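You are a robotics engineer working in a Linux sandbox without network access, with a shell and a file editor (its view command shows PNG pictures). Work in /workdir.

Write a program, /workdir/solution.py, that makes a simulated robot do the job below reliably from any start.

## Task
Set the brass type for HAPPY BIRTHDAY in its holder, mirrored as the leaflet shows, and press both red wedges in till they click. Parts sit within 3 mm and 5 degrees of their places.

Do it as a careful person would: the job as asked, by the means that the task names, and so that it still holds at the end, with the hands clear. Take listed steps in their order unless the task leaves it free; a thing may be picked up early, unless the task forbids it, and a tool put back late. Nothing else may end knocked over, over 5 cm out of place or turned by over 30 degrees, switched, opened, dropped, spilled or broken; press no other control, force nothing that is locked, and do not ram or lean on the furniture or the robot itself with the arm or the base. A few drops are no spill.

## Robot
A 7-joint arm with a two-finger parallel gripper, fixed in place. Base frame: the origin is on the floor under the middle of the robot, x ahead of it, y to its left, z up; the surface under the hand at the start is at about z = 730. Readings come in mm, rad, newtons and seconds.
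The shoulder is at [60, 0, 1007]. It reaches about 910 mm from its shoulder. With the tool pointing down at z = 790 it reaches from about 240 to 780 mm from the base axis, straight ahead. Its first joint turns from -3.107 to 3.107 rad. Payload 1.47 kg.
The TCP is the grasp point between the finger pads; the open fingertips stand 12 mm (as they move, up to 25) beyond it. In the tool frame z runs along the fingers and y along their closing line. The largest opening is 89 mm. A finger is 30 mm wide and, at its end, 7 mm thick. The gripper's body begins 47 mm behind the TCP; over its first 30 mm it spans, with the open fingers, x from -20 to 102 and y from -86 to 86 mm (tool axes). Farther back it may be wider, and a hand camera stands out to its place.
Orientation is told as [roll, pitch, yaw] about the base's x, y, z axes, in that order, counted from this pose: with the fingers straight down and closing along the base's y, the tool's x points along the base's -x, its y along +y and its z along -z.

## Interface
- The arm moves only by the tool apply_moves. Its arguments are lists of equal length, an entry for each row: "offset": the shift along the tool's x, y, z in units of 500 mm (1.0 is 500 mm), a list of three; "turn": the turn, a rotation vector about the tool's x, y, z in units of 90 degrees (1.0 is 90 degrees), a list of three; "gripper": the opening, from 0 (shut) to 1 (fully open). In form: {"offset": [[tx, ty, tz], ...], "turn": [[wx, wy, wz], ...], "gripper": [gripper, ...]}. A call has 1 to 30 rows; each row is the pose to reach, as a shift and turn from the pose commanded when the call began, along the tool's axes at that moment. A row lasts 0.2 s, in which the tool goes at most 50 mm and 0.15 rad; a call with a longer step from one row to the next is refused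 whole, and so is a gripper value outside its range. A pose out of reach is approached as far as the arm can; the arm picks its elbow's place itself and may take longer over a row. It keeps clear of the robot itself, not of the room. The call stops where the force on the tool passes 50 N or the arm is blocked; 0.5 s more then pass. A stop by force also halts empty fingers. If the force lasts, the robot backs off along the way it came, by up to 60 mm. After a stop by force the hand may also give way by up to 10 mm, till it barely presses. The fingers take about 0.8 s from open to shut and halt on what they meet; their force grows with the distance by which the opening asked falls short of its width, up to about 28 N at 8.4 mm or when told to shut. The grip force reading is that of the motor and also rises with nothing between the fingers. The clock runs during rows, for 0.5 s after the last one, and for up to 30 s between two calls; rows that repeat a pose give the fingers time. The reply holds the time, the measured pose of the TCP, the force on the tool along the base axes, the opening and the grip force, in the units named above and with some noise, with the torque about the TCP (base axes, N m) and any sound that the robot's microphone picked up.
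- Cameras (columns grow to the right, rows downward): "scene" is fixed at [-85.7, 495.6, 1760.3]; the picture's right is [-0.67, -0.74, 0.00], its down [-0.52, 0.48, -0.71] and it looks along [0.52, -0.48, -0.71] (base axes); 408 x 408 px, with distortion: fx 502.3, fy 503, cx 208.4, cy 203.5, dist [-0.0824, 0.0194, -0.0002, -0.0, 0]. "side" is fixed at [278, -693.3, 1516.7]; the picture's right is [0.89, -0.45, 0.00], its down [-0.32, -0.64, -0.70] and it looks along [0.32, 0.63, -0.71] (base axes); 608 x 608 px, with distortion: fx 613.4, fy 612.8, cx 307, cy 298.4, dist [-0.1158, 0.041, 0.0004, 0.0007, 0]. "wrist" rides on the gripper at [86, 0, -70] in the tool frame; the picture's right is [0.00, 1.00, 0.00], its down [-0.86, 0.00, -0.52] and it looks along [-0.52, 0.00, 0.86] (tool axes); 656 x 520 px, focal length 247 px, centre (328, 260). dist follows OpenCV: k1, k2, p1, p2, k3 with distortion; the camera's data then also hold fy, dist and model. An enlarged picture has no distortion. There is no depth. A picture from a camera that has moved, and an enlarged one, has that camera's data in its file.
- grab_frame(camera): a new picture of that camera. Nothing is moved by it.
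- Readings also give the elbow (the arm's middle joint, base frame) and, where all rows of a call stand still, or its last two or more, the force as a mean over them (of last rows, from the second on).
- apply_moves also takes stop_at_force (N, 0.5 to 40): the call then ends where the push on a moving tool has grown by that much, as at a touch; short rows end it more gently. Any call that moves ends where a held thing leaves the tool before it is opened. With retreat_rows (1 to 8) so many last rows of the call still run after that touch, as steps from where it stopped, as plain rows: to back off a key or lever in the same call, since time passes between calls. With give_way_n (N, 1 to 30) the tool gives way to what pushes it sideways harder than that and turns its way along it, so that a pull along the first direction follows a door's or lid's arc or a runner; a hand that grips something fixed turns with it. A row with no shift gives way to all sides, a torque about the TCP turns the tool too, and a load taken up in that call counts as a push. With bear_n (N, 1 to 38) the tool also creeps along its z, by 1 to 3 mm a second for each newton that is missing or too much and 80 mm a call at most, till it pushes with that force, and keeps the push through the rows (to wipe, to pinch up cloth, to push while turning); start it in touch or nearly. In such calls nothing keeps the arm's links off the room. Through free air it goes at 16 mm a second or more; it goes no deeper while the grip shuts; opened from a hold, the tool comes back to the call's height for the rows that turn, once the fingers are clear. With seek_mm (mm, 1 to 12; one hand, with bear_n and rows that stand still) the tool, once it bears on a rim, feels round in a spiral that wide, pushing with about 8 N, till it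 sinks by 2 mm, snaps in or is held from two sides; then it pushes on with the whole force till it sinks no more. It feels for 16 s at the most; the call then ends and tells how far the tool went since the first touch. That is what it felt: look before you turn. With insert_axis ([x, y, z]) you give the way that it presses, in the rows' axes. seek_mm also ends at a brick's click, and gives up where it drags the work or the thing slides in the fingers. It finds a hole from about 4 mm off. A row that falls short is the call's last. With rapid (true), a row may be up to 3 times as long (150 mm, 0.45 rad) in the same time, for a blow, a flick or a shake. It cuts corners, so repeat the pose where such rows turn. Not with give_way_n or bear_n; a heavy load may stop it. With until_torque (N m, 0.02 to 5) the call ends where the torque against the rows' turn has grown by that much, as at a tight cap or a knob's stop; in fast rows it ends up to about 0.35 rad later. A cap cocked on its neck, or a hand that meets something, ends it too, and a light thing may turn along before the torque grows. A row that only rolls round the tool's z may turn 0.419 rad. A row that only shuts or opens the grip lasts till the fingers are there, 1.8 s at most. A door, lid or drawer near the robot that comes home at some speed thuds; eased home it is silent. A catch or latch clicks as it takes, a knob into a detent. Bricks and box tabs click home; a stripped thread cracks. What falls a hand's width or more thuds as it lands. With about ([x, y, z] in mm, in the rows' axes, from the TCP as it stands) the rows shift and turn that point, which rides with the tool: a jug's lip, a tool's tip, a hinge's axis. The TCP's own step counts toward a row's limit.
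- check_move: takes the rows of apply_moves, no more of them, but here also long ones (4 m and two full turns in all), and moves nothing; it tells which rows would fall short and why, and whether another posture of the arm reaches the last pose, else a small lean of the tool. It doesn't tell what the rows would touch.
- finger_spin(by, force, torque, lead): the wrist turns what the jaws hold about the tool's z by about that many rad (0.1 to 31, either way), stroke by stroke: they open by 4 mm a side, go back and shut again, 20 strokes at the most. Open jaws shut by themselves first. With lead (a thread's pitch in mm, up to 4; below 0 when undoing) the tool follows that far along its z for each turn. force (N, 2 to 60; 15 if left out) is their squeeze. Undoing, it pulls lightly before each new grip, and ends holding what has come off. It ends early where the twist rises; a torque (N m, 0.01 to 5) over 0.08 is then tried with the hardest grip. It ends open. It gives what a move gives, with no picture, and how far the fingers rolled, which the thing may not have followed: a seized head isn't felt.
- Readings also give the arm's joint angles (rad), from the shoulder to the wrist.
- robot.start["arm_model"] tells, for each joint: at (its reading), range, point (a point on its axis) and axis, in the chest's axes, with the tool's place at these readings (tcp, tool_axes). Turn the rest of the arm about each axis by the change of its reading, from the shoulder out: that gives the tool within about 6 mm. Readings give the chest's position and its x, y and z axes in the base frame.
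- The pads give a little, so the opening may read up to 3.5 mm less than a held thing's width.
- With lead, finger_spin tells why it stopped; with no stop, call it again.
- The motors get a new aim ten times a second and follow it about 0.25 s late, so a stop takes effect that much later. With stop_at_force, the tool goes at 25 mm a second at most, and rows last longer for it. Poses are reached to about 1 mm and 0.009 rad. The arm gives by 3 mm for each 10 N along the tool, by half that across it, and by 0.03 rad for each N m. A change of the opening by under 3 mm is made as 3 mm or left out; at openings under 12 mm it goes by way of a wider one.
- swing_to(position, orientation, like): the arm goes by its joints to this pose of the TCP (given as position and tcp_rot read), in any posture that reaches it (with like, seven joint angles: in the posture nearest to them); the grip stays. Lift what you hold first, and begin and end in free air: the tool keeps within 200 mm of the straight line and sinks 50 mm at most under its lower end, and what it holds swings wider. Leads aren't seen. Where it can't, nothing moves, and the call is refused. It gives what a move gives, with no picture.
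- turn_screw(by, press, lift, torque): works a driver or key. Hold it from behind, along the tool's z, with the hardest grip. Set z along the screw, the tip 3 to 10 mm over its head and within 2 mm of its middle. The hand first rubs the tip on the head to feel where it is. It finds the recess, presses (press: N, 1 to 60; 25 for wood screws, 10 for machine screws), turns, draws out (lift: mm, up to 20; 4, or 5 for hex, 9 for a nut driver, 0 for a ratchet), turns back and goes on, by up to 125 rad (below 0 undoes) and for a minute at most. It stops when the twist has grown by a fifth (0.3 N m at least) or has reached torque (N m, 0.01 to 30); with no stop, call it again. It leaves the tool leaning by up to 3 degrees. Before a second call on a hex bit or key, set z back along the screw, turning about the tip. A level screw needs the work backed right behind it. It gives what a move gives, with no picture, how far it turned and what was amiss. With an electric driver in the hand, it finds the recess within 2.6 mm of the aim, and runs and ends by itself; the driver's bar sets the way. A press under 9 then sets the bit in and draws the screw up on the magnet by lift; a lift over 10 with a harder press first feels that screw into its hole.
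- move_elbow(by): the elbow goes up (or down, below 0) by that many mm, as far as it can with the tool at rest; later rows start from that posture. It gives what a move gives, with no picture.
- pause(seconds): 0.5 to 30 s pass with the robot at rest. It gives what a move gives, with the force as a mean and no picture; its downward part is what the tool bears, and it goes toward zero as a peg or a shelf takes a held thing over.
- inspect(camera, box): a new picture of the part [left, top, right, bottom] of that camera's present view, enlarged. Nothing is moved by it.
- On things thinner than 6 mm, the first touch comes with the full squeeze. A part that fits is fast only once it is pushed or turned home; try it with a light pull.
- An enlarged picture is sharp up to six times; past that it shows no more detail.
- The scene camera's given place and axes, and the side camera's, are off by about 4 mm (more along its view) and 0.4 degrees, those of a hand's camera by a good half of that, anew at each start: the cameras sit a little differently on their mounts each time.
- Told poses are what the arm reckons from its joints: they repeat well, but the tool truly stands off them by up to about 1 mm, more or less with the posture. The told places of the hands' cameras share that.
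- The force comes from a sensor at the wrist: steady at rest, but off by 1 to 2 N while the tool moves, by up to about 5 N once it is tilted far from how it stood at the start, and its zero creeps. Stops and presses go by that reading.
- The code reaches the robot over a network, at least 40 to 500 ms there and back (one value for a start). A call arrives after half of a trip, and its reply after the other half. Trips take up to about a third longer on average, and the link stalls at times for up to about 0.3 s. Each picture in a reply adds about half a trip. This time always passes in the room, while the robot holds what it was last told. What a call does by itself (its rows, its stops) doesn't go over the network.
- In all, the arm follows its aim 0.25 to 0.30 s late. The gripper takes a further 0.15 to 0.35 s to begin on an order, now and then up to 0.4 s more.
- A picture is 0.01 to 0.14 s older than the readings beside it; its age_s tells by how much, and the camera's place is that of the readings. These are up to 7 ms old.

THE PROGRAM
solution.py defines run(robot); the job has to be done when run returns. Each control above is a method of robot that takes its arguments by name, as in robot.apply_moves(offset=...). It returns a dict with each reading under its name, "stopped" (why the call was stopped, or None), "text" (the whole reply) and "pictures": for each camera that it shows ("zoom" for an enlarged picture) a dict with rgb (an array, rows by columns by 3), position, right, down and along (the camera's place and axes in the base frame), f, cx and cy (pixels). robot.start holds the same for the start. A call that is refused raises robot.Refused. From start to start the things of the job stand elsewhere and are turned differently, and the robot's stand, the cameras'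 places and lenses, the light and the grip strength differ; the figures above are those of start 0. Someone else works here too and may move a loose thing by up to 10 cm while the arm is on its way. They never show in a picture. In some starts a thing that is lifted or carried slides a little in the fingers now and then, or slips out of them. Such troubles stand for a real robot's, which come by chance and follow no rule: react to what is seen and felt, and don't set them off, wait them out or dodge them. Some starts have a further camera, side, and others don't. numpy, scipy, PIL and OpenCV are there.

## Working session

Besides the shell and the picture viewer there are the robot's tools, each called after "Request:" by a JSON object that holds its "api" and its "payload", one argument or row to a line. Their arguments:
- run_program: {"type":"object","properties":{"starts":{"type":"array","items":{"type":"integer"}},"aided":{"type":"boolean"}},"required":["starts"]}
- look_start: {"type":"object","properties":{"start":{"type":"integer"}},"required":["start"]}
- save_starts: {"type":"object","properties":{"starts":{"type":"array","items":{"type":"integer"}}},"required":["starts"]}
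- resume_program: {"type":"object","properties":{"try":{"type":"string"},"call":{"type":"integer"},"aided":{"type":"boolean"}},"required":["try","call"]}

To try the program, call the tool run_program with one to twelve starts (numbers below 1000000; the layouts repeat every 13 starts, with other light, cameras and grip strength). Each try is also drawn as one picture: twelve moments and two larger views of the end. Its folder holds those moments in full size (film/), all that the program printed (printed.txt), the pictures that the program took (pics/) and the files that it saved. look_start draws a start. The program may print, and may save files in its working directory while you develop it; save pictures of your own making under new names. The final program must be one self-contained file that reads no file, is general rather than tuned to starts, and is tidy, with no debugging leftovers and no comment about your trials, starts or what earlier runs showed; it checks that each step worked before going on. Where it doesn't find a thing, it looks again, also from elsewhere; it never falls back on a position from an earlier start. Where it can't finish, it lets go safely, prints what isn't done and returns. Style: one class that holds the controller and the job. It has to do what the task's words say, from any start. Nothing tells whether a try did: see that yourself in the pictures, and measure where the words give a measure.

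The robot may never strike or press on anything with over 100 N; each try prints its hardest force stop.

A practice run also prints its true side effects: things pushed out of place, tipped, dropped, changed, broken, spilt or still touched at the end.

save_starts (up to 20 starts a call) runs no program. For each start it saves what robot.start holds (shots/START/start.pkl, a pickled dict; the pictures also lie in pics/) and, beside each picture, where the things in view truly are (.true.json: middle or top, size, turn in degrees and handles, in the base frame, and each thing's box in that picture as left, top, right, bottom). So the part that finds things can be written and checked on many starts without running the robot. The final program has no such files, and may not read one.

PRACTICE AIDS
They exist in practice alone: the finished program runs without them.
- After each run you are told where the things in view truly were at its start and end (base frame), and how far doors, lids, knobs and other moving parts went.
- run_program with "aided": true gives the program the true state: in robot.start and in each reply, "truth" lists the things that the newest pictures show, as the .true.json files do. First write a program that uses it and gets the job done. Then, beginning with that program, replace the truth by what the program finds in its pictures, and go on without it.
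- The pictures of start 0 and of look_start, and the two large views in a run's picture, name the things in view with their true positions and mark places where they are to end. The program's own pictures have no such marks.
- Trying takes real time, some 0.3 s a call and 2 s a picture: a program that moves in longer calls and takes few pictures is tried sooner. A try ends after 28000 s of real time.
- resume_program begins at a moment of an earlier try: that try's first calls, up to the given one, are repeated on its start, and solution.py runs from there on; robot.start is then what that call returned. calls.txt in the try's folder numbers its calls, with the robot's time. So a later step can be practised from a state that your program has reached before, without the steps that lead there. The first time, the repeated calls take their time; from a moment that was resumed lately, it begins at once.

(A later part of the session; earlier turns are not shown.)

```bash
cd /workdir && cat src/c_eye.py src/d_fit.py
```

```text
    # ---------------------------------------------------------------- the hand camera

    def picture(self, window=None):
        """A picture of the hand camera, or of a window of it enlarged, placed by the tool's pose."""
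        if window is None:
            shot = self.robot.grab_frame(camera="wrist")["pictures"]["wrist"]
        else:
            shot = self.robot.inspect(camera="wrist", box=[int(edge) for edge in window])["pictures"]["zoom"]
        return self.view_of(shot)

    def view_of(self, shot):
        return self.new_view(shot["rgb"], shot["f"], np.array([shot["cx"], shot["cy"]]) - 0.5)

    def new_view(self, rgb, f, centre):
        """A picture with its camera's data, and with a map of the pixels that can be trusted."""
        clear = np.pad(np.full(np.subtract(rgb.shape[:2], 2), 255, np.uint8), 1)
        return Record(rgb=rgb, pose=self.measured() @ self.mount, f=f, centre=centre, clear=clear)

    def mask(self, view):
        """Strikes out the part of a picture that the hand hides."""
        view.clear[max(0, int(view.centre[1] + 0.68 * view.f)):] = 0
        blank(view.clear, view, self.measured() @ fingers(self.reading["width"], self.reading["width"]), 0.5)
        return view

    def close_up(self, points):
        """An enlarged picture that holds the given points."""
        whole = self.view_of(self.robot.start["pictures"]["wrist"])
        pixels, size = project(whole, points), np.array(whole.rgb.shape[1::-1])
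        low, high = pixels.min(0).clip(0, size - 40), pixels.max(0).clip(40, size)
        return self.mask(self.picture(np.r_[low, high]))

    def mosaic(self, zoom=2.9):
        """The camera's view, enlarged, and sharp wherever it shows brass or red on the bench."""
        plain = self.mask(self.picture())
        paint = self.painted(self.classify(plain))
        rgb = cv2.resize(plain.rgb[:430], None, fx=zoom, fy=zoom)
        view = self.new_view(rgb, plain.f * zoom, (plain.centre + 0.5) * zoom - 0.5)
        for left, top in itertools.product((0, 215, 430), (0, 160, 260)):
            if paint[top + 70 * (top > 160):top + 170, left:left + 226].sum() > 25:
                tile = self.picture((left, top, left + 226, top + 170))
                scale = view.f / tile.f
                warp = np.c_[np.eye(2) * scale, view.centre - scale * tile.centre]
                sharp = cv2.warpAffine(tile.rgb, warp, rgb.shape[1::-1])
                inside = cv2.warpAffine(np.full(tile.rgb.shape[:2], 255, np.uint8), warp, rgb.shape[1::-1]) == 255
                gain = np.median(rgb[inside][::50] / (sharp[inside][::50] + 0.5), 0)
                rgb[inside] = np.clip(sharp[inside] * gain, 0, 255)
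        return self.mask(view)

    def eye_at(self, eye, R):
        """The tool's pose with the given axes that puts the camera at a point."""
        return pose(R, eye - R @ self.mount[:3, 3])

    def calibrate(self):
        """Finds how the camera sits on its mount from the outlines of the open fingers."""
        edges = np.array([((15.1, 52, 8), (15.1, 52, 2)), ((-9, 45, 12), (9, 45, 12)),
                          ((-16, 45, -22), (-16, 45, 6))])
        edges = pieces(np.r_[edges, edges[:, ::-1] * (1, -1, 1)], 4)
        for aside in (0, 120, -120):
            self.travel(self.board @ pose(attitude(270, 14), (aside, -120, 135)), FULL_OPENING)
            views = [self.classify(self.picture((left, 285, left + 170, 420))) for left in (100, 386)]
            fit = self.align(self.measured(), views, lambda T, view: [(view.light, edges, True)],
                             (6, 4, 2, 1, 0.5, 0.5), (4, 4, 4, 0.015, 0.015, 0.015))
            if fit.match > 0.7:
                self.mount = inv(fit.pose) @ views[0].pose
                return
        raise RuntimeError("the camera does not show the fingers where they belong")

    # ---------------------------------------------------------------- fitting models to pictures

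    def classify(self, view):
        """Turns a picture into the maps that the fits work on; colours count relative to the board's wood."""
        redder, bluer = cv2.split(chroma(view.rgb) - self.wood)
        return Record(pose=view.pose, f=view.f, centre=view.centre, clear=view.clear,
                      light=cv2.GaussianBlur(view.rgb.sum(2, np.uint16), (0, 0), 0.7),
                      brass=to_map(ramp(-bluer, 0.14, 0.4)), red=to_map(ramp(redder + 0.7 * bluer, 0.22, 0.5)),
                      grey=to_map(ramp(bluer - redder, 0.05, 0.4)), warm=to_map(ramp(redder, -0.3, -0.05)))

    def align(self, T, views, marks, reaches, freedom, axes=np.eye(3), drift=0.01):
        """Moves a model until its edges lie on the edges in the pictures.

        marks(T, view) lists (map, segments in the model's frame, sided); a sided edge has the
        higher values on its left. freedom holds the expected errors of shift and turn along the
        given axes and of stretch, drift that of each picture's own place. The result holds the
        pose, the stretch, each picture's drift in pixels and the share of the edges that match.
        """
        start, x = T, np.zeros(9 + 2 * len(views))
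        stiffness = 1 / np.r_[freedom, np.zeros(9 - len(freedom)), np.full(2 * len(views), drift)].clip(1e-5) ** 2
        scales = [view.f / ((T[:3, 3] - view.pose[:3, 3]) @ view.pose[:3, 2]) for view in views]
        match = 0.0
        for reach in reaches:
            rows = []
            for k, (view, scale) in enumerate(zip(views, scales)):
                for image, segments, sided in marks(T, view):
                    if not len(segments):
                        continue
                    local = segments * (1 + x[6:9])
                    ends = project(view, moved(T, local)) + x[9 + 2 * k:11 + 2 * k] * scale
                    normal, miss, weight, found = self.find_edges(view, image, ends, reach * scale, sided)
                    middle = moved(T, local.mean(1))
                    ray = moved(inv(view.pose), middle)
                    pull = np.c_[normal, -(normal * ray[:, :2]).sum(1) / ray[:, 2]] @ view.pose[:3, :3].T
                    pull *= view.f / scale / ray[:, 2:]
                    slide = np.zeros((len(pull), 2 * len(views)))
                    slide[:, 2 * k:2 * k + 2] = normal
                    rows.append(np.c_[pull @ axes, np.cross(middle - T[:3, 3], pull) @ axes,
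                                      pull @ T[:3, :3] * segments.mean(1), slide, miss / scale, weight / scale, found])
            if not rows:
                break
            table = np.concatenate(rows)
            J, (miss, weight, found) = table[:, :-3], table[:, -3:].T
            step = np.zeros_like(x)
            for tolerance in np.maximum(reach / np.arange(1, 7), 0.25):
                trust = 4 * weight * found / (1 + ((miss - J @ step) / tolerance) ** 2) ** 2
                step = np.linalg.solve(J.T @ (J * trust[:, None]) + np.diag(stiffness),
                                       J.T @ (trust * miss) - stiffness * x)
            x += step
            T = pose(rot(axes @ x[3:6]) @ start[:3, :3], start[:3, 3] + axes @ x[:3])
            match = (weight * found * np.exp(-((miss - J @ step) / 0.5) ** 2)).sum() / max(weight.sum(), 30)
        return Record(pose=T, stretch=1 + x[6:9], drifts=x[9:].reshape(-1, 2) * np.c_[scales], match=match)

    @staticmethod
    def find_edges(view, image, ends, reach, sided):
        """For each line piece: its normal, the way to the best edge, its length and the edge's strength."""
        along = ends[:, 1] - ends[:, 0]
        normal = unit(along[:, ::-1] * [1, -1])
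        offsets = np.arange(-np.ceil(reach) - 2, np.ceil(reach) + 2.1, 0.5)
        spots = ends[:, :1] + along[:, None] * np.linspace(0.15, 0.85, 5)[:, None]
        profile = sample(image, spots[:, :, None] + normal[:, None, None] * offsets[:, None]).mean(1)
        rise = (profile[:, 4:] - profile[:, :-4]) / np.maximum(profile.mean(1, keepdims=True), 0.5)
        rise, offsets = rise if sided else np.abs(rise), offsets[2:-2]
        peak = np.argmax(rise * np.exp(-0.5 * (offsets / reach) ** 2), 1).clip(1, len(offsets) - 2)
        before, best, after = (rise[np.arange(len(rise)), peak + k] for k in (-1, 0, 1))
        miss = offsets[peak] + 0.25 * np.clip((before - after) / np.minimum(before - 2 * best + after, -1e-6), -2, 2)
        length = np.linalg.norm(along, axis=1) * (sample(view.clear, spots).min(1) > 0.99)
        return normal, miss, length, ramp(best, 0.03, 0.25)

    @staticmethod
    def part_marks(part, body=True):
        """The edges of a part that can show: its painted outline, its creases and its letter."""
        shape = part.body
        segments = shape.points[shape.edges]
        long = np.linalg.norm(segments[:, 1] - segments[:, 0], axis=1) > 8
        letter = np.zeros((0, 2, 3))
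        if part.label in GLYPHS:
            rings = [np.c_[ring, np.full(len(ring), part.half[2] + RELIEF)] for ring in outlines(part.label)]
            letter = pieces([pair for ring in rings for pair in zip(ring, np.roll(ring, -1, 0))], 5)

        def marks(T, view):
            eye = moved(inv(T), view.pose[:3, 3])
            found = [(view.light, letter, True)] if unit(eye - part.half * UP)[2] > 0.25 else []
            if body:
                border, facing = silhouette(shape, eye, part.label == WEDGE, 0 if part.label == WEDGE else 0.25)
                creases = (np.minimum(facing[shape.left], facing[shape.right]) > 0.3) & long
                found += [(getattr(view, part.paint), pieces(border, 7), True),
                          (view.light, pieces(segments[creases], 7), False)]
            return found
        return marks

    def crop(self, view, place, paint):
        """The evidence for an unknown part near a place, summed along the rows of pixels.

        It is 1 on paint, -1 off it and 0 on what is known. The dark faces of the set type count as
        background, so that a part on top of them shows.
        """
        zoom = 2 * ((place - view.pose[:3, 3]) @ view.pose[:3, 2]) / view.f
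        warp = np.c_[np.eye(2) * zoom, 100 - zoom * project(view, place)]
        clear, painted = (cv2.warpAffine(image, warp, (200, 200)) for image in (view.clear, getattr(view, paint)))
        crop = Record(pose=view.pose, f=view.f * zoom, centre=warp @ np.r_[view.centre, 1], clear=clear)
        faces = [self.holder @ slot.place @ box((*-slot.part.half[:2], slot.part.half[2]), slot.part.half + UP)
                 for slot in self.slots if slot.filled and slot.part.paint == "brass"]
        plain = (painted / np.float32(127.5) - 1) * self.on_bench(crop)
        unknown = blank(plain.copy(), crop, self.hulls())
        evidence = cv2.GaussianBlur(np.where(blank(np.ones_like(plain), crop, faces, 0), unknown, plain), (0, 0), 1)
        crop.sums = np.cumsum(evidence, 1) - evidence / 2
        return crop

    def search(self, place, crops, paint, flat, storey):
        """Evolves poses near a place, a storey above the ground, until a body best covers the unexplained paint."""
        part = new_part(WEDGE if paint == "red" else None, pose(), (10, TYPE_HALF_DEPTH, TYPE_HALF_HEIGHT))
        shape, rng, count = part.body, self.rng, 900
        loops = np.eye(len(shape.faces))[shape.right] - np.eye(len(shape.faces))[shape.left]
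        spots = np.linspace(0.125, 0.875, 4, dtype=np.float32)[:, None]

        def rate(centre, R, width):
            points = (shape.points * np.c_[width, np.ones((len(R), 2))][:, None]) @ R.transpose(0, 2, 1)
            if flat:
                centre[:, 2] = self.level(centre) + storey - points[..., 2].min(1)
            points += centre[:, None]
            covered = area = 0
            for crop in crops:
                pixels = project(crop, points).astype(np.float32)
                a, b = pixels[:, shape.edges[:, 0]], pixels[:, shape.edges[:, 1]]
                drop = (b - a)[..., 1] / 4
                size = np.maximum(((a + b)[..., 0] / 2 * drop) @ loops, 0)
                sums = sample(crop.sums, a[:, :, None] + (b - a)[:, :, None] * spots).mean(2)
                covered, area = covered + (size > 0) * ((sums * drop) @ loops), area + size
            total = covered.sum(1)
            if paint == "brass":
                total -= 1.5 * covered[:, -1] + 0.5 * area[:, -1]
            sunk = np.maximum(self.level(points, 2) + storey - points[..., 2] - 1, 0)
            return total / len(crops) - 3 * (sunk ** 2).sum(1)

        centre = place + rng.normal(size=(count, 3)) * [7, 7, 5]
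        centre[::2, 2] += self.level(centre[::2], -5) + storey + 12 - place[2]
        R = rot(UP * rng.uniform(0, 7, (count, 1))) @ rng.choice(QUARTER_TURNS, count) if flat else \
            Rotation.from_quat(rng.normal(size=(count, 4))).as_matrix()
        width = np.ones(count)
        scores = rate(centre, R, width)
        generations = [(50, 16, 1)] * 2 + [(24, 24, 0.7)] * 3 + [(10, 40, 0.4)] * 4 + [(4, 70, 0.2)] * 5
        for parents, children, size in generations:
            chosen = np.repeat(np.argsort(-scores)[:parents], children)
            change = rng.normal(size=(len(chosen), 7)) * size * (rng.random((len(chosen), 7)) < 0.6)
            swapped = rng.random(len(chosen)) < 0.2
            change[::children], swapped[::children] = 0, False
            centre = centre[chosen] + 3 * change[:, :3]
            R = rot(0.15 * change[:, 3:6] * (UP if flat else 1)) @ R[chosen]
            R[swapped] = R[swapped] @ rng.choice(QUARTER_TURNS, swapped.sum())
            width = np.clip(width[chosen] + 0.2 * change[:, 6] * (paint == "brass"), 0.58, 1.38)
            scores = rate(centre, R, width)
            best = scores.reshape(parents, children).argmax(1) + np.arange(parents) * children
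            centre, R, width, scores = centre[best], R[best], width[best], scores[best]
        best = scores.argmax()
        return new_part(part.label, pose(R[best], centre[best]), part.half * [width[best], 1, 1])

    @staticmethod
    def face_picture(view, T, height, half, image=None):
        """The plane at a height of the model's frame, drawn at two pixels a mm."""
        x, y = np.meshgrid(np.arange(-half, half + 0.1, 0.5), np.arange(-half, half + 0.1, 0.5))
        plane = moved(T, np.dstack([x, y, np.full_like(x, height)]))
        return sample(view.light if image is None else image, project(view, plane))

    @staticmethod
    def stencil(label):
        """A letter as face_picture would draw it."""
        image = np.zeros((47 * 8, 47 * 8), np.uint8)
        cv2.fillPoly(image, [(ring * 16 + 187.5).round().astype(np.int32) for ring in outlines(label)], 255)
        margin = max(0, 23 - int(GLYPHS[label][0]))
        image = cv2.resize(image.astype(np.float32), (47, 47), interpolation=cv2.INTER_AREA)
        return cv2.GaussianBlur(image, (0, 0), 0.6)[:, margin:47 - margin]

    @staticmethod
    def facing(view, T):
        """How squarely a picture shows the face of a part at T."""
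        return unit(view.pose[:3, 3] - T[:3, 3]) @ T[:3, 2]

    def readings(self, block, views):
        """The likeliest letters on any side of an unread block, as parts."""
        guesses = []
        for turn in QUARTER_TURNS:
            side = block.pose @ pose(turn)
            height = np.abs(turn[:, 2]) @ block.half + RELIEF
            for view in sorted(views, key=lambda v: -self.facing(v, side))[:2]:
                if self.facing(view, side) < 0.35 \
                        or self.face_picture(view, side, height - RELIEF, 5, view.brass).mean() > 0.9:
                    continue
                for angle in (-10, 0, 10):
                    T = side @ pose(spin(2, angle))
                    picture = self.face_picture(view, T, height, 18)
                    for label, stencil in self.stencils.items():
                        _, score, _, corner = cv2.minMaxLoc(cv2.matchTemplate(picture, stencil, cv2.TM_CCOEFF_NORMED))
                        middle = (corner + (np.array(stencil.shape[::-1]) - 1) / 2) / 2 - 18
                        guesses.append((score, label, T @ pose(p=(*middle, height - RELIEF - TYPE_HALF_HEIGHT))))
        best = {label: T for score, label, T in sorted(guesses, key=lambda guess: guess[0]) if score > 0.5}
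        ranked = sorted(best, key=lambda label: -max(guess[0] for guess in guesses if guess[1] == label))
        return [new_part(label, best[label]) for label in ranked[:3]]

    def refine(self, part, views, reaches, freedom, axes=np.eye(3), body=True):
        """Fits a part's edges and scores the outcome from 0 to 1."""
        stretch = [0.1 * (part.label is None)] * 3 if len(views) > 1 else []
        fit = self.align(part.pose, views, self.part_marks(part, body), reaches, list(freedom) + stretch, axes,
                         0.4 if len(views) > 1 else 0.01)
        part = new_part(part.label, fit.pose, part.half * fit.stretch)
        part.score = fit.match
        if part.label in GLYPHS:
            likeness = []
            for view, drift in zip(views, fit.drifts):
                if self.facing(view, part.pose) > 0.35:
                    view = Record(pose=view.pose, f=view.f, centre=view.centre + drift, light=view.light)
                    picture = self.face_picture(view, part.pose, part.half[2] + RELIEF, 11.5)
                    stencil = self.stencils[part.label]
                    margin = (47 - stencil.shape[1]) // 2
                    picture = picture[:, margin:47 - margin]
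                    likeness.append(cv2.matchTemplate(picture, stencil, cv2.TM_CCOEFF_NORMED).max())
            part.likeness = np.mean(sorted(likeness)[-2:]) if likeness else None
        return part

    def best_twin(self, part, views, freedom, margin=0.0):
        """Tries the turns under which a part looks nearly the same; one of them has to win by the margin."""
        turns = {WEDGE: ((0, 180), (0, 90), (0, -90)), "H": ((2, 180),), "*": ((2, 45), (2, 90), (2, -45))}
        twins = [self.refine(new_part(part.label, part.pose @ pose(spin(*turn))), views, (2.5, 1.5, 1, 0.7), freedom)
                 for turn in turns.get(part.label, ())]
        return max([part] + twins, key=lambda twin: twin.score + (twin.likeness or 0) + margin * (twin is part)
                   + 0.3 * (self.levelled(twin) is not None))

    def recognise(self, place, views, paint, storey=0.0):
        """Finds the pose of the part near a place, and its letter if that shows."""
        views = [view for view in views if self.sees(view, place)] or views
        crops = [self.crop(view, place, paint) for view in views]
        blocks = [self.refine(self.search(place, crops, paint, flat, storey), views, (2, 1.2, 0.8), FREE)
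                  for flat in (True, False)]
        if blocks[1].score > blocks[0].score + 0.06:
            blocks.reverse()
        least = np.clip(blocks[0].score - 0.1, 0.45, 0.78)
        for block in blocks if paint == "brass" else ():
            read = [self.best_twin(self.refine(guess, views, (2.5, 1.5, 1, 0.7, 0.7), FREE), views, FREE)
                    for guess in self.readings(block, views)]
            read = [guess for guess in read if (guess.likeness or 0) > 0.7 and guess.score > least]
            if read:
                return self.settle(max(read, key=lambda guess: guess.likeness + guess.score))
        return self.settle(self.best_twin(blocks[0], views, FREE))

    def levelled(self, part):
        """The exact pose of a part that plainly rests on one of its sides, else None."""
        axis = np.abs(part.pose[2, :3]).argmax()
        up = part.pose[:3, axis] * np.sign(part.pose[2, axis])
        depths = np.array([0, CHANNEL_DEPTH, 2 * HOLDER_HALF[2], 2 * HOLDER_HALF[2] + 2 * BOARD_HALF[2]])
        floors = self.holder[2, 3] - depths
        if part.label != WEDGE and part.pose[2, 2] < -0.7:
            floors = np.r_[floors, floors + RELIEF]
        drop = min(floors + part.half[axis] - part.pose[2, 3], key=abs)
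        if up[2] < np.cos(np.radians(6)) or abs(drop) > 2.5:
            return None
        return pose(turn_between(up, UP) @ part.pose[:3, :3], part.pose[:3, 3] + UP * drop)

    def settle(self, part):
        """Notes whether a part rests on one of its sides, and if so makes its pose exact."""
        levelled = self.levelled(part)
        if levelled is not None:
            part.pose = levelled
        part.flat = levelled is not None
        return part

    @staticmethod
    def sees(view, point):
        """Whether a point is in a picture and not behind the hand."""
        return sample(view.clear, project(view, point + CORNERS * 5)[None]).mean() > 0.7

    def level(self, points, inset=0.0):
        """The height of the mat, the board, the holder or the set type under points."""
        def over(T, half, middle=(0, 0)):
            return (np.abs((points - T[:3, 3]) @ T[:3, :2] - middle) < half).all(-1)

        height = self.board[2, 3] + BOARD_HALF[2] * (2 * over(self.board, BOARD_HALF[:2] - inset) - 1)
        height += 2 * HOLDER_HALF[2] * over(self.holder, HOLDER_HALF[:2] - inset)
        for row in self.rows:
            y, half = row[0].place[1, 3], sum(slot.part.half[0] for slot in row if slot.filled)
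            height -= CHANNEL_DEPTH * over(self.holder, np.add(CHANNEL_HALF, inset), (0, y))
            on_type = over(self.holder, (half - inset, TYPE_HALF_DEPTH - inset), (CHANNEL_HALF[0] - half, y))
            height += (2 * TYPE_HALF_HEIGHT + RELIEF) * on_type
        return height
```

```bash
cd /workdir && cat src/e_scene.py
```

```text
    # ---------------------------------------------------------------- the scene

    @staticmethod
    def from_above(view, image, height):
        """A map of the bench from a picture, true for things at the given height."""
        pixels = project(view, BENCH_GRID + UP * height)
        return sample(image, pixels) * sample(view.clear, pixels)

    @staticmethod
    def patches(mask):
        """The outlines, in base x and y, of a map's patches, without specks and holes."""
        mask = cv2.morphologyEx(mask.astype(np.uint8), cv2.MORPH_OPEN, np.ones((5, 5)))
        mask = cv2.morphologyEx(mask, cv2.MORPH_CLOSE, np.ones((9, 9)))
        contours = cv2.findContours(mask, cv2.RETR_EXTERNAL, cv2.CHAIN_APPROX_SIMPLE)[0]
        return [BENCH_GRID[contour[:, 0, 1], contour[:, 0, 0], :2].astype(np.float32) for contour in contours]

    def rectangle(self, mask, half, height):
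        """The pose of a map's patch of a given size, with its y away from the robot, or None."""
        for outline in self.patches(mask):
            corners = cv2.boxPoints(cv2.minAreaRect(outline))
            short, long = sorted(np.diff(corners[:3], axis=0), key=np.linalg.norm)
            if np.allclose(np.linalg.norm([long, short], axis=1) / 2, half[:2], rtol=0.1, atol=6):
                y = unit(np.r_[short, 0.0]) * np.sign(short @ corners.mean(0))
                return pose(np.c_[np.cross(y, UP), y, UP], np.r_[corners.mean(0), height])
        return None

    def read_bench(self):
        """Finds the mat, the board, the holder and the leaflet in a picture from high above."""
        view = self.mask(self.picture())
        colours = chroma(view.rgb)
        green = (colours.max(2) < -0.07) & (view.clear > 0)
        if green.mean() < 0.05:
            return False
        self.wood = np.median(colours[green], 0) + WOOD_MINUS_MAT
        view = self.classify(view)
        table = TABLE_GUESS if self.board is None else self.board[2, 3] - BOARD_HALF[2]
        top, rim_height = table + 2 * BOARD_HALF[2], table + 2 * BOARD_HALF[2] + 2 * HOLDER_HALF[2]
        wooden = to_map(np.abs(colours - self.wood).max(2) < 0.09)
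        board = self.rectangle(self.from_above(view, wooden, top) > 0.5, BOARD_HALF, top - BOARD_HALF[2])
        if board is None:
            return False
        outside = (np.abs(moved(inv(board), BENCH_GRID)[..., :2]) - BOARD_HALF[:2]).max(2)
        steel = (self.from_above(view, view.grey, rim_height) > 0.6) & (outside < 0)
        holder = self.rectangle(steel, HOLDER_HALF, rim_height)
        if holder is None:
            return False
        sides = [holder, holder @ pose(spin(2, 180))]
        handle, redness = np.linspace((0, 75, 0), (0, 130, 0), 20), colours[..., 0].copy()
        self.board = board
        self.holder = max(sides, key=lambda T: sample(redness, project(view, moved(T, handle))[None]).mean())
        white = to_map(np.abs(colours - self.wood - (-0.11, 0.23)).max(2) < 0.08)
        paper = (self.from_above(view, white, table) > 0.5) & (outside > 0) & (outside < 150)
        self.leaflet = self.find_leaflet(paper, table)
        self.fit_bench([view], (10, 6, 3, 2), 0)
        self.map_bench(view, table, outside)
        return True

    def map_bench(self, view, table, outside):
        """Notes where parts may lie and where they can be stood; outside maps the distance from the board."""
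        mat = self.from_above(view, ~view.warm, table) > 0.6
        self.bench = np.zeros(mat.shape, np.uint8)
        cv2.fillConvexPoly(self.bench, cv2.convexHull(cv2.findNonZero(
            cv2.morphologyEx(mat.astype(np.uint8), cv2.MORPH_OPEN, np.ones((9, 9))))), 1)
        hidden = self.from_above(view, view.clear, table) < 0.5
        self.bench = (cv2.erode(self.bench | hidden, np.ones((11, 11))) > 0) & (outside < 260)
        reach = np.linalg.norm((BENCH_GRID - self.shoulder)[..., :2], axis=2)
        free = self.bench & (outside > 70) & (reach > 430) & (reach < 560)
        self.spots = BENCH_GRID[::5, ::5][free[::5, ::5]]

    def find_leaflet(self, white, table):
        """The leaflet's pose, with its origin in the middle of its foot and its y up the sheet."""
        for outline in self.patches(white):
            corners = cv2.approxPolyDP(cv2.convexHull(outline), 12, True)[:, 0].astype(float)
            a, b = min(zip(corners, np.roll(corners, 1, 0)),
                       key=lambda side: np.linalg.norm(np.mean(side, 0) - self.board[:2, 3]))
            if abs(np.linalg.norm(b - a) / 2 - LEAFLET_HALF_WIDTH) < 40:
                middle, back = np.r_[(a + b) / 2, table], np.cross(UP, unit(np.r_[b - a, 0]))
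                back *= np.sign(back @ (middle - self.board[:3, 3]))
                return pose(np.c_[np.cross(back, UP), back, UP] @ spin(0, 90 - LEAFLET_LEAN), middle)
        return None

    def fit_holder(self, views, reaches, freedom):
        """Fits the outline of the holder's rim."""
        outline = pieces(rim(*HOLDER_HALF[:2]), 10)
        return self.align(self.holder, views, lambda T, view: [(view.grey, outline, True)], reaches, freedom,
                          drift=0.4 if len(views) > 1 else 0.01)

    def fit_bench(self, views, reaches, rise):
        """Fits the outlines of holder, board and leaflet; rise is the doubt about their height."""
        fit = self.fit_holder(views, reaches, (8, 8, rise, 0, 0, 0.05))
        self.holder = fit.pose
        lift = UP * ((self.holder - self.board)[2, 3] - 2 * HOLDER_HALF[2] - BOARD_HALF[2])
        slab = solid([(z, *BOARD_HALF[:2]) for z in (-BOARD_HALF[2], BOARD_HALF[2])])

        def board_marks(T, view):
            return [(view.warm, pieces(silhouette(slab, moved(inv(T), view.pose[:3, 3]))[0], 20), True)]

        self.board = self.align(shifted(self.board, lift), views, board_marks, reaches, (8, 8, 0, 0, 0, 0.05)).pose
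        if self.leaflet is not None:
            corners = np.array([(-1, 150, 0), (-1, 0, 0), (1, 0, 0), (1, 150, 0)]) * (LEAFLET_HALF_WIDTH, 1, 1)
            outline = pieces(zip(corners, corners[1:]), 20)
            axes = np.c_[self.leaflet[:3, 0], np.cross(UP, self.leaflet[:3, 0]), UP]
            self.leaflet = self.align(shifted(self.leaflet, lift), views, lambda T, view: [(view.warm, outline, True)],
                                      reaches, (8, 8, 0, 0.05 * (len(views) == 1), 0, 0.05), axes).pose
        return fit.match

    def find_bench(self):
        """Looks round for the board, calibrates the camera and looks at the board again."""
        for bearing, reach in ((0, 480), (30, 480), (-30, 480), (0, 560), (60, 480), (-60, 480)):
            self.swing(pose(attitude(180 + bearing, 25), spin(2, bearing) @ (reach, 0, TABLE_GUESS + 370)))
            self.set_opening(FULL_OPENING)
            if self.read_bench():
                self.calibrate()
                self.travel(pose(self.board[:3, :3] @ attitude(270, 25), moved(self.board, (0, -130, 365))))
                if self.read_bench():
                    return
        raise RuntimeError("the board with the holder is not to be seen")

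    def fixtures(self):
        """The handle and the leaflet, whose colours must not be taken for parts."""
        found = [self.holder @ box((-5, HOLDER_HALF[1], -14), (5, 60, -4)),
                 self.holder @ box((-11, 60, -18), (11, 148, 4))]
        if self.leaflet is not None:
            found.append(self.leaflet @ box((-LEAFLET_HALF_WIDTH, -2, -10), (LEAFLET_HALF_WIDTH, LEAFLET_HEIGHT, 0)))
        return found

    def table(self):
        return np.array([box((-2000, -2000, 0), (2000, 2000, self.board[2, 3] - BOARD_HALF[2]))])

    def hulls(self, but=None):
        """The boxes of all parts, loose and set."""
        return ([part.pose @ part.hull for part in self.parts if part is not but]
                + [self.holder @ slot.place @ slot.part.hull for slot in self.slots if slot.filled])

    def obstacles(self, but=None):
        """The boxes of everything that the hand has to keep off, with the table first."""
        (x, y, z), (length, width) = HOLDER_HALF, CHANNEL_HALF
        walls = [box((-x, ROW_OFFSET + width, -2 * z), (x, y, 0)), box((length, -y, -2 * z), (x, y, 0)),
                 box((-x, 0, -2 * z), (x, ROW_OFFSET - width, 0)), box((-x, 0, -2 * z), (x, y, -CHANNEL_DEPTH))]
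        walls = [self.holder @ pose(spin(2, turn)) @ wall for wall in walls for turn in (0, 180)]
        board = self.board @ box(-BOARD_HALF, BOARD_HALF)
        return np.r_[self.table(), [board] + walls + self.fixtures() + self.hulls(but)]

    def on_bench(self, view):
        """The pixels of a picture in which a loose part might show."""
        rows, columns = np.mgrid[:view.clear.shape[0]:4, :view.clear.shape[1]:4]
        slopes = (np.dstack([columns, rows]) - view.centre) / view.f
        rays = np.dstack([slopes, np.ones(rows.shape)]) @ view.pose[:3, :3].T
        points = view.pose[:3, 3] + rays * ((self.board[2, 3] - view.pose[2, 3]) / np.minimum(rays[..., 2:], -0.05))
        inside = sample(to_map(self.bench), (points - BENCH_GRID[0, 0])[..., 1::-1] / 4)
        return blank(cv2.resize(inside, view.clear.shape[::-1]) * (view.clear == 255), view, self.fixtures(), 1)

    def painted(self, view):
        """The pixels of a picture that show brass or red on the bench."""
        return np.maximum(view.brass, view.red) * self.on_bench(view) / 255

    def try_place(self, place, views, paint, least):
        """Adds the part at a place, if the pictures show one that is not known yet."""
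        if any(self.sees(view, place) for view in views):
            part = self.recognise(place, views, paint)
            if part.score > least and self.has_room(part):
                self.parts.append(part)

    def has_room(self, part):
        """Whether a part could be where it is said to be, beside those that are known."""
        return gaps(np.array([part.pose @ part.hull]), np.array([*self.table(), *self.hulls()]))[0] > -7

    def detect(self, views, suspects=()):
        """Adds the parts at suspected places, then those that account for the pictures' paint, the plainest first."""
        places = BENCH_GRID + UP * (self.level(BENCH_GRID)[..., None] + 11)
        pixels = [project(view, places) for view in views]
        seen = [sample(self.on_bench(view), spots) for view, spots in zip(views, pixels)]
        for paint in ("red", "brass"):
            for place in suspects:
                self.try_place(place, views, paint, 0.45)
            untried = self.bench.copy()
            for _ in range(30):
                votes = 0
                for view, spots, weight in zip(views, pixels, seen):
                    unknown = sample(blank(getattr(view, paint).copy(), view, self.hulls()), spots)
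                    votes += cv2.GaussianBlur(ramp(unknown, 0.5, 1) * weight, (0, 0), 2) * weight
                votes *= untried / np.maximum(sum(seen), 1)
                place = places[np.unravel_index(votes.argmax(), votes.shape)]
                if votes.max() < 0.1:
                    break
                untried &= np.linalg.norm(places - place, axis=2) > 8
                self.try_place(place, views, paint, 0.25)

    def survey(self):
        """Takes stock of everything from six places above the board."""
        views = []
        for x, y, tilt in [(x, -170, 30) for x in (240, 0, -240)] + [(x, 40, 14) for x in (-220, 0, 220)]:
            eye = moved(self.board, np.r_[(x, y) + self.rng.uniform(-15, 15, 2), 320])
            for change in (0, -10, 10, -20):
                stand = self.eye_at(eye, self.board[:3, :3] @ attitude(270, tilt + change))
                if self.reaches(stand):
                    self.travel(stand, FULL_OPENING)
                    views.append(self.classify(self.mosaic()))
                    break
        if self.fit_bench(views, (6, 3, 1.5, 1), 5) < 0.4:
            self.spots = None
            raise RuntimeError("the holder is not where it was")
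        self.take_stock(views)

    def take_stock(self, views):
        """Finds the loose parts. A row counts as set up to its first gap, and where a loose part hides it."""
        slots = [slot for row in self.rows if not row[-1].locked for slot in row if slot.tried]
        shown = [self.seated(slot, views) for slot in slots]
        for slot, seated in zip(slots, shown):
            slot.filled |= seated
        self.parts = []
        hidden = [slot for slot, seated in zip(slots, shown) if slot.filled and not seated]
        self.detect(views, [moved(self.holder @ slot.place, (x, 0, 23)) for slot in hidden for x in (0, -10, 10)])
        lost = [slot for slot in hidden if not self.is_covered(slot)]
        for slot in lost:
            slot.filled = False
        for row in self.rows:
            for before, slot in zip(row, row[1:]):
                if slot.filled and not before.filled:
                    slot.filled = False
                    lost.append(slot)
        if lost:
            self.detect(views)

    def is_covered(self, slot):
        """Whether a loose part lies above a slot."""
        above = self.holder @ slot.place @ box((-20, -20, 20), (20, 20, 60))
        return any(gaps(np.array([part.pose @ part.hull]), above[None])[0] < 0 for part in self.parts)

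    def is_stray(self, part):
        """Whether a loose part lies on or in the holder, or on another part."""
        above = self.holder @ box(-HOLDER_HALF * (1, 1, 0), (*HOLDER_HALF[:2], 80))
        return gaps(np.array([part.pose @ part.hull]), above[None])[0] < -1.5 \
            or part.pose[2, 3] > self.level(part.pose[:3, 3], -10) + 22

    def look_round(self, part):
        """Looks closely at a part from its sides, and replaces it by what that shows."""
        self.intent, place, views = part.pose, part.pose[:3, 3], []
        movers, obstacles = hand(FULL_OPENING, FULL_OPENING), self.obstacles()
        side = part.pose[:3, np.abs(part.pose[2, :3]).argmin()]
        stands = []
        for yaw in 180 + np.degrees(np.arctan2(side[1], side[0])) + np.arange(4) * 90:
            for tilt, aside, distance in itertools.product((-15, -5, 5, 20, 35), (0, 20, -20), (180, 240)):
                R = attitude(yaw + aside, tilt)
                stand = self.eye_at(place - distance * R @ self.mount[:3, :3] @ unit(np.array([0, -0.1, 1])), R)
                if gaps(stand @ movers, obstacles)[0] > 15 and self.reaches(stand):
                    stands.append(stand)
                    break
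        for stand in sorted(stands, key=self.twist, reverse=bool(self.twist(self.aim) > 0)):
            self.travel(stand, FULL_OPENING)
            views.append(self.classify(self.close_up(place + CORNERS * 28)))
        self.parts = [other for other in self.parts if other is not part]
        found = self.study(part, views)
        if found.score < 0.42:
            raise RuntimeError("a part is not where it was")
        found.staged, found.studied = part.staged, True
        self.parts.append(found)
        self.detect(views)

    def study(self, part, views):
        """The best account of what the pictures show at the place of a part."""
        found = [self.settle(self.refine(part, views, (3, 2, 1.2, 0.8), FREE))]
        for spread, storey in itertools.product((0, 6, 10, 14), (0, 22)):
            found.append(self.recognise(part.pose[:3, 3] + spread * self.rng.normal(size=3), views, part.paint, storey))
            best = max(found, key=lambda fit: fit.score + 0.15 * (fit.label is not None) + self.has_room(fit))
            if best.score > (0.5 if best.label == WEDGE else 0.65):
                break
        return best

    def setbacks(self, place):
        """How often a step near a place has failed."""
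        return sum(np.linalg.norm(T[:3, 3] - place) < 50 for T in self.shunned)

    def expect_nothing_new(self, view, place):
        """Makes sure that a picture shows no unknown part near a place."""
        grid = place + np.stack(np.meshgrid(np.arange(-45, 46.0), np.arange(-45, 46.0), 0.0), -1)[:, :, 0]
        unknown = blank(self.painted(view), view, self.hulls(), 5)
        if (sample(unknown, project(view, grid)) > 0.8).sum() > 100 * 2 ** self.setbacks(place):
            raise RuntimeError("something lies where nothing was")

    def seated(self, slot, views):
        """Whether the pictures show the right part standing in a slot."""
        goal = self.holder @ slot.place
        views = [view for view in views if self.sees(view, moved(goal, UP * 12))]
        if not views:
            return False
        views = sorted(views, key=lambda view: -self.facing(view, goal))[:3]
        if slot.part.label == WEDGE:
            return np.mean([self.face_picture(view, goal, slot.part.half[2] + 1, 3, view.red) for view in views]) > 0.6
        freedom = (2, 2, 1, 0.03, 0.03, 0.03)
        fits = [self.refine(new_part(label, goal), views, (2.5, 1.5, 1, 0.7), freedom, body=False) for label in GLYPHS]
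        best = max(fits, key=lambda fit: fit.score + (fit.likeness or 0))
        distance, angle = difference(goal, best.pose)
        plain = best.score > 0.5 and (best.likeness or 0) > 0.65
        return best.label == slot.part.label and plain and distance < 3 and angle < 5
```

```bash
cd /workdir && cat src/f_plan.py src/g_job.py
```

```text
    # ---------------------------------------------------------------- planning a move

    @staticmethod
    def lay_out(text, y):
        """The slots of a row in reading order, with that of its wedge at the end."""
        row, edge = [], CHANNEL_HALF[0]
        for label in list(text) + [WEDGE]:
            part = new_part(label, pose())
            x = (edge - CHANNEL_HALF[0]) / 2 if label == WEDGE else edge - 0.1 - part.half[0]
            edge = x - part.half[0]
            row.append(Record(part=part, place=pose(p=(x, y, part.half[2] - CHANNEL_DEPTH)),
                              tried=False, filled=False, locked=False, failures=0))
        return row

    @staticmethod
    def grips(part, skew):
        """Ways to hold a part, in its own frame: the tool's axes with many places for the TCP.

        With a skew, the fingers are turned by so many degrees against its sides and meet two upright edges.
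        """
        depths, offsets = (4, 5, 6, 7, 8, 9, 10, 12, 14, 16, 19), np.arange(-14.0, 15)
        depth, offset = (grid.ravel() for grid in np.meshgrid(depths, offsets))
        upright = np.abs(part.pose[2, :3]).argmax()
        for axis, sign, angle in itertools.product(range(3), (1, -1), range(0, 360, 5)):
            y, z = np.eye(3)[axis] * sign, spin(axis, angle)[:, (axis + 1) % 3]
            if abs(part.pose[2, axis]) > 0.65 or part.pose[2, :3] @ z > -0.45 or skew and axis == upright:
                continue
            R, low, high = spin(upright, skew) @ np.c_[np.cross(y, z), y, z], -part.half, part.half
            if part.label == WEDGE and axis != 2:
                low[2] = WEDGE_LEVELS[1][0]
            ranges = [[part.hull[k, 3]] if k == axis else np.arange(low[k] + 0.5, high[k]) for k in range(3)]
            if skew:
                ranges = [ranges[k] if k == upright else [high[k] * np.sign(R[k, 1])] for k in range(3)]
            contact = np.array(list(itertools.product(*ranges)))
            contact = np.array([contact, contact * (2 * np.eye(3)[upright] - 1)] if skew else [contact]) @ R
            middle, tip = contact.mean((0, 1)), contact[..., 2].min() - 0.5 + depth
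            between = np.abs(contact[..., 0] - (middle[0] + offset)[:, None, None]) < 14.5
            area = (between & (contact[..., 2] < tip[:, None, None] - 0.25)).sum(2).min(1) * (10 if skew else 1)
            enough = 500 if axis == 2 and part.label is not None and not skew else 160
            width = 2 * np.abs(R[:, 1]) @ np.diag(part.hull)[:3]
            places = np.c_[middle[0] + offset, np.full(len(tip), middle[1]), tip - fingertip(width)] @ R.T
            quality = 18 * np.minimum(area / enough, 1) - 0.2 * np.abs(offset) - 0.05 * depth
            firm = area > enough / 8 + 20
            yield Record(R=R, width=width, places=places[firm], quality=quality[firm])

    def rests(self, part, slot, anyhow=False):
        """The poses that would bring a part nearer to its slot, each with its worth.

        Those on the mat are given at the base's origin.
        """
        found = []
        if slot and part.label == slot.part.label:
            found.append(Record(pose=self.holder @ slot.place, slot=slot, worth=80))
        for up in (UP, *np.eye(3)[:2], *-np.eye(3)):
            gain = up[2] - part.pose[2, 2]
            if gain > -0.5 or anyhow:
                R = spin(0, 180) if up[2] < 0 else turn_between(up, UP)
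                height = self.board[2, 3] - BOARD_HALF[2] - moved(pose(R) @ part.hull, CORNERS)[:, 2].min()
                worth = 24 + 38 * up[2] - 40 * (part.staged and gain < 0.5)
                found.append(Record(pose=pose(R, UP * height), slot=None, worth=worth))
        return found

    @staticmethod
    def room(T, grips, spread, obstacles):
        """The hand's clearance for each place of a family of grips on a part at T."""
        middle = grips.places.mean(0)
        return gaps(T @ pose(grips.R, middle) @ hand(grips.width, grips.width + 2 * spread), obstacles,
                    (grips.places - middle) @ T[:3, :3].T)

    def options(self, part, slot, families, spread):
        """Pairs of a grip and a rest with room at both ends, best first; no spread means it is held already."""
        obstacles, options = self.obstacles(part), []
        rests = self.rests(part, slot, not spread)
        for grips in families:
            merit, tool = grips.quality, part.pose @ pose(grips.R)
            if spread:
                room = self.room(part.pose, grips, spread, obstacles)
                merit = np.where(room > 0.8, merit + 4 * np.minimum(room, 3.5) + 2 * spread, -np.inf)
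                merit += 20 * -tool[2, 2] - abs(self.twist(tool)) ** 2 / 2
            for rest in rests if np.isfinite(merit).any() else ():
                _, askew, upright = -(rest.pose[:3, :3] @ grips.R)[2]
                if upright < 0.45 or abs(askew) > 0.1 or rest.slot and (upright < 0.85 or abs(grips.R[1, 1]) < 0.9):
                    continue
                room = self.room(rest.pose, grips, 3, obstacles if rest.slot else self.table())
                total = np.where(room > (1.2 if spread else 0.1), merit + 3 * np.minimum(room, 2), -np.inf)
                if np.isfinite(total.max()):
                    options.append(Record(grip=pose(grips.R, grips.places[total.argmax()]), rest=rest,
                                          width=grips.width, opening=grips.width + 2 * spread,
                                          merit=total.max() + rest.worth + (60 if rest.slot else 20) * (upright - 1)))
        return options

    def destination(self, part, option):
        """Where an option puts the part: in its slot, or on a free spot of the mat; None if it cannot."""
        if option.rest.slot:
            goals = [option.rest.pose]
        else:
            others = np.array([other.pose[:3, 3] for other in self.parts if other is not part] + [self.holder[:3, 3]])
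            nearest = np.linalg.norm((self.spots[:, None] - others)[..., :2], axis=2).min(1)
            cost = np.linalg.norm(self.spots - self.holder[:3, 3] * (1, 1, 0), axis=1) - 5 * np.minimum(nearest, 100)
            goals = [pose(spin(2, yaw), spot) @ option.rest.pose
                     for spot in self.spots[np.argsort(cost)[:12:4]] for yaw in range(0, 360, 20)]

            def strain(goal):
                tool = goal @ option.grip
                outward = unit(goal[:3, 3] * (1, 1, 0))
                winding = abs(self.twist(tool) - self.twist(part.pose @ option.grip) / 2)
                return winding + 3 * abs(tool[:3, 2] @ outward + 0.1) + 6 * abs(goal[:3, 2] @ outward)
            goals.sort(key=strain)
        movers, obstacles = hand(option.width, option.width + 6), self.obstacles(part)
        for goal in goals[:24]:
            tool = goal @ option.grip
            if (option.rest.slot or gaps(tool @ movers, obstacles[1:])[0] > 12) \
                    and self.reaches(tool, shifted(tool, UP * 35), tool @ pose(p=-UP * HOVER)):
                return goal
        return None

    def plan(self, part, slot):
        """The best way to take a part and put it in its slot, or nearer to that, or at least into the open."""
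        return self.choose(part, slot, (0,)) or self.choose(part, None, (15, -15, 30, -30, 45))

    def choose(self, part, slot, skews):
        """The best of the options with the given skews that the arm can carry out, or None."""
        families = [grips for skew in skews for grips in self.grips(part, skew) if len(grips.places)]
        spreads = (5.5, 3.5) if part.label is None else (4, 2)
        options = [option for spread in spreads for option in self.options(part, slot, families, spread)]
        obstacles = self.obstacles(part)
        for option, failed in itertools.product(options, self.shunned):
            if np.linalg.norm((part.pose @ option.grip - failed)[:3] * (4, 4, 4, 0.05)) < 2:
                option.merit -= 12
        for option in sorted(options, key=lambda option: -option.merit):
            tool = part.pose @ option.grip
            hover = tool @ pose(p=-UP * HOVER)
            if gaps(hover @ hand(option.width, option.opening), obstacles)[0] > 5 \
                    and self.reaches(tool, hover, shifted(tool, UP * 45)):
                option.goal, option.square = self.destination(part, option), not any(skews)
                if option.goal is not None:
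                    return option
        return None

    def replan(self, slot):
        """The best place for the part in the hand, as it is held now."""
        width = 2 * np.abs(self.grip[:3, 1]) @ np.diag(self.held.hull)[:3]
        family = Record(R=self.grip[:3, :3], width=width, places=self.grip[None, :3, 3], quality=np.zeros(1))
        for option in sorted(self.options(self.held, slot, [family], 0), key=lambda option: -option.merit):
            option.goal = self.destination(self.held, option)
            if option.goal is not None:
                return option
        raise RuntimeError("the part cannot be put down as it is held")

    # ---------------------------------------------------------------- handling one part

    def relocate(self, part):
        """Corrects a part's pose by a close look; tells whether it lay about as expected."""
        view = self.classify(self.close_up(part.pose[:3, 3] + CORNERS * (38, 38, 12)))
        freedom = (2.5, 2.5, 0.5, 0.005, 0.005, 0.08) if part.flat else (2, 2, 1, 0.05, 0.05, 0.08)
        found = self.refine(part, [view], (4, 2.5, 1.5, 1, 0.7), freedom)
        found = self.best_twin(found, [view], freedom, 0.01 if part.label == "H" and found.likeness else 0.15)
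        if found.score < 0.3 or (found.likeness or 1) < 0.9 * self.facing(view, found.pose) - 0.2:
            raise RuntimeError("a part is not where it was")
        distance, angle = difference(part.pose, found.pose)
        part.pose = found.pose
        self.expect_nothing_new(view, part.pose[:3, 3])
        return distance < 4 and angle < 6

    def pick(self, part, slot):
        """Takes a part and lifts it; gives the plan for it, or None if there is none."""
        for _ in range(3):
            plan = self.plan(part, slot)
            if plan is None:
                return None
            self.intent = part.pose @ plan.grip
            self.travel(self.intent @ pose(p=-UP * HOVER), plan.opening)
            if self.relocate(part):
                break
        else:
            raise RuntimeError("a part does not show clearly")
        tool = part.pose @ plan.grip
        self.move(self.line(self.aim, tool @ pose(p=-UP * (HOVER - 15))))
        arrived = self.feel(tool) < 3
        if arrived:
            self.set_opening(0)
        least, most = (-5, 1.5 if part.label else 3) if plan.square else (-0.6 * plan.width, 3)
        if not (arrived and least < self.reading["width"] - plan.width < most):
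            self.let_go(plan.opening)
            raise RuntimeError("the fingers did not get hold of a part as planned")
        error = (inv(self.measured()) @ part.pose - inv(plan.grip))[:3, 3]
        self.held, self.grip = part, inv(shifted(inv(plan.grip), error * (1, 0, 1)))
        self.move(self.line(self.aim, shifted(self.aim, UP * 45), 15))
        return plan

    def has_slid(self):
        """Tells by sight whether the part has moved in the fingers, and if so finds how it sits now."""
        part, tool = self.held, self.measured()
        if self.reading["width"] < 3:
            raise RuntimeError("the part slipped out of the fingers")
        part.pose = tool @ inv(self.grip)
        view = self.classify(self.close_up(part.pose[:3, 3] + CORNERS * 22))
        ray = unit(part.pose[:3, 3] - view.pose[:3, 3])
        axes = np.c_[np.cross(tool[:3, 1], ray), tool[:3, 1], ray]

        def fit(doubt, drop=0, pitch=0):
            start = pose(rot(axes[:, 1] * pitch) @ part.pose[:3, :3], part.pose[:3, 3] - UP * drop)
            return self.refine(new_part(part.label, start, part.half), [view], (3, 2, 1.2, 0.7, 0.7),
                               (2, 0.3, doubt, 0, 0.06, 0), axes)

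        def slide(fitted):
            return np.divide(difference(fitted.pose, part.pose), (1.2, 3)).max()

        found = fit(0)
        if found.score < 0.6 or slide(found) > 1:
            others = [fit(1, *guess) for guess in itertools.product((1, 4, 7, 10), (-0.5, -0.25, 0, 0.25, 0.5))]
            found = max([found] + others, key=lambda fitted: fitted.score - 0.025 * slide(fitted))
        if found.score < 0.45 or slide(found) < 1:
            return False
        part.pose, self.grip = found.pose, inv(found.pose) @ tool
        return True

    def check_place(self, plan):
        """Makes sure that the place below is free, and finds the holder anew if that is the place."""
        self.intent, self.held.pose = plan.goal, self.measured() @ inv(self.grip)
        if not plan.rest.slot:
            place = plan.goal[:3, 3]
            return self.expect_nothing_new(self.classify(self.close_up(place + CORNERS * (45, 45, 12))), place)
        view = self.classify(self.close_up(moved(self.holder, CORNERS * (HOLDER_HALF + 6))))
        self.expect_nothing_new(view, plan.goal[:3, 3])
        blank(view.clear, view, self.hulls())
        fit = self.fit_holder([view], (4, 2, 1, 0.7), (2, 2, 1, 0.003, 0.003, 0.01))
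        if fit.match < 0.5:
            raise RuntimeError("the holder is not where it was")
        found = pose(turn_between(fit.pose[:3, 2], UP) @ fit.pose[:3, :3], fit.pose[:3, 3])
        plan.goal, self.holder = found @ plan.rest.slot.place, shifted(found, UP * (self.holder - found)[2, 3])

    def lead(self, plan):
        """The way from where a type is let down to its place against its neighbour."""
        slot = plan.rest.slot
        return 5 * self.holder[:3, 0] * (slot is not None and slot.part.label != WEDGE)

    def lower(self, plan, aside):
        """Lowers the held part until it stands, and pushes type up to its neighbour; tells whether it got down."""
        tool, lead = shifted(plan.goal @ self.grip, aside * self.holder[:3, 1]), self.lead(plan)
        self.move(self.line(self.aim, shifted(tool, UP * 27 - lead)))
        self.feel(shifted(tool, -UP * 3 - lead), 6 if plan.rest.slot else 4)
        height = (self.measured() - tool)[2, 3]
        if height > (6 if lead.any() else 9):
            self.follow(self.line(self.aim, shifted(self.aim, UP * (32 - height)), 15))
            return False
        if lead.any():
            self.feel(shifted(tool, UP * (height + 0.3) + 0.3 * lead), 5)
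        return True

    def put(self, plan, slot):
        """Carries the held part to its place and sets it down."""
        part = self.held
        for aside in (0, 0, 0.7, -0.7, 1.3, -1.3):
            self.travel(shifted(plan.goal @ self.grip, UP * 32 - self.lead(plan)))
            if self.has_slid() and plan.rest.slot:
                plan = self.replan(slot)
                if not plan.rest.slot:
                    continue
            self.check_place(plan)
            if self.lower(plan, aside):
                break
        else:
            raise RuntimeError("the part met something on its way down")
        self.let_go(plan.width + 6)
        self.settle(part)
        part.staged, part.studied = not plan.rest.slot, False
        if plan.rest.slot:
            self.parts = [other for other in self.parts if other is not part]
            slot.tried = True
            slot.filled = self.seated(slot, [self.classify(self.close_up(plan.goal[:3, 3] + CORNERS * 25))])
            if not slot.filled:
                raise RuntimeError("the part does not stand in its slot")

    def let_go(self, opening):
        """Opens the fingers and draws them back."""
        if self.held is not None:
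            self.held.pose = self.measured() @ inv(self.grip)
        self.set_opening(opening)
        self.held = None
        self.move(self.line(self.aim, self.aim @ pose(p=-UP * HOVER), 20))

    def empty_hand(self):
        """Sets down whatever the fingers still hold, on the mat if there is a way there."""
        if self.held is None or self.reading["width"] < 3:
            self.held = None
            return
        try:
            plan = self.replan(None)
            self.travel(shifted(plan.goal @ self.grip, UP * 32))
        except (RuntimeError, self.robot.Refused) as trouble:
            print(f"The part is set down where it is: {trouble}.")
        self.feel(shifted(self.aim, UP * (TABLE_GUESS - self.aim[2, 3])), 4)
        self.let_go(self.reading["width"] + 6)

    # ---------------------------------------------------------------- the job

    def advance(self, slot):
        """Does the next thing that brings the right part nearer to a slot, after clearing the holder."""
        label, wanted = slot.part.label, {other.part.label for other in self.slots if not other.filled} | {None}
        parts = [part for part in self.parts if part.label in wanted]
        strays = sorted(filter(self.is_stray, parts), key=lambda part: -part.pose[2, 3])
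        known = sorted((part for part in parts if part.label == label),
                       key=lambda part: (not part.staged, -part.pose[2, 2]))
        unread = sorted((part for part in parts if part.label is None and label != WEDGE),
                        key=lambda part: (part.studied, not part.staged,
                                          np.abs(np.sort(part.half) - np.sort(slot.part.half)).sum()))
        likely = sorted(known + unread, key=lambda part: self.setbacks(part.pose[:3, 3]) // 3)
        blocking = [part for part in parts if not part.staged
                    and any(0 < difference(part.pose, other.pose)[0] < 60 for other in strays + likely)]
        for part in strays + likely + blocking:
            if not (part.studied or part.flat and part.score > {None: 1, WEDGE: 0.5}.get(part.label, 0.75)):
                return self.look_round(part)
            plan = self.pick(part, slot)
            if plan is not None:
                return self.put(plan, slot)
        doubtful = [part for part in self.parts
                    if part.paint == slot.part.paint and not part.studied and part.score < 0.85]
        if not doubtful:
            raise RuntimeError(f"no {label} is to be had")
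        return self.look_round(min(doubtful, key=lambda part: part.score))

    def press(self, slot):
        """Presses a wedge with the shut fingers, clear of the type, ever harder until it clicks."""
        top = (-2.5, 0, slot.part.half[2] + fingertip(0))
        tools = [self.holder @ slot.place @ pose(attitude(yaw), top) for yaw in (90, 270)]
        tool = min(tools, key=lambda T: abs(self.twist(T)))
        self.travel(shifted(tool, UP * 25), 0)
        self.feel(shifted(tool, -UP * 2), 3)
        for force in (12, 18, 24, 30, 37):
            if not self.clicked():
                self.follow([self.aim] * 7, bear_n=force)
        slot.locked = self.clicked() and (self.measured() - tool)[2, 3] < 2.5
        self.follow(self.line(self.aim, shifted(self.aim, UP * 50), 15))
        self.aim = self.measured()
        if not slot.locked:
            slot.tried = slot.filled = False
            raise RuntimeError("a wedge does not click")

    def clicked(self):
        return any(sound in str(self.reading.get("heard")) for sound in ("snap", "click"))

    def check_rows(self):
        """Looks from two sides at all that has been set."""
        views = []
        for aside in (50, -50):
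            self.travel(self.holder @ self.eye_at(np.array([aside, 20, 230]), attitude(270, 20)), FULL_OPENING)
            views.append(self.classify(self.close_up(moved(self.holder, CORNERS * (HOLDER_HALF + 12)))))
        self.holder = self.fit_holder(views, (4, 2, 1, 0.7), (2, 2, 1, 0, 0, 0.02)).pose
        if not all(self.seated(slot, views) for slot in self.slots if slot.filled):
            raise RuntimeError("the rows do not look right")

    def attempt(self):
        """Takes stock and does all that is left to do."""
        if self.spots is None:
            self.find_bench()
        else:
            self.unwind()
        self.survey()
        for slot in self.slots:
            self.current = slot
            if slot is self.rows[0][-1] and not slot.filled:
                self.check_rows()
            for _ in range(20):
                if not slot.filled:
                    self.advance(slot)
            if not slot.filled:
                raise RuntimeError(f"the {slot.part.label} does not get to its slot")
            if slot.part.label == WEDGE and not slot.locked:
                self.press(slot)
        self.check_rows()

    def work(self):
        """Does the job, starting afresh after each trouble, until one slot has had too many."""
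        while self.current.failures < 8:
            try:
                self.empty_hand()
                self.attempt()
                print("Both rows are set and locked.")
                return
            except Exception as trouble:
                print(f"Starting afresh: {trouble}.")
                self.current.failures += 1
                self.shunned.append(self.intent)
        self.give_up()

    def give_up(self):
        """Lets go, lifts the hand and tells what is left."""
        try:
            self.empty_hand()
            self.follow(self.line(self.aim, shifted(self.aim, UP * 60)))
        except Exception as trouble:
            print(f"The hand could not be cleared: {trouble}.")
        left = [f"set the {slot.part.label}" for slot in self.slots if not slot.filled]
        left += ["press a wedge home" for slot in self.slots if slot.part.label == WEDGE and not slot.locked]
        print("Not done:", ", ".join(left) or "confirm by sight that the rows are right")


def run(robot):
    Typesetter(robot).work()
```

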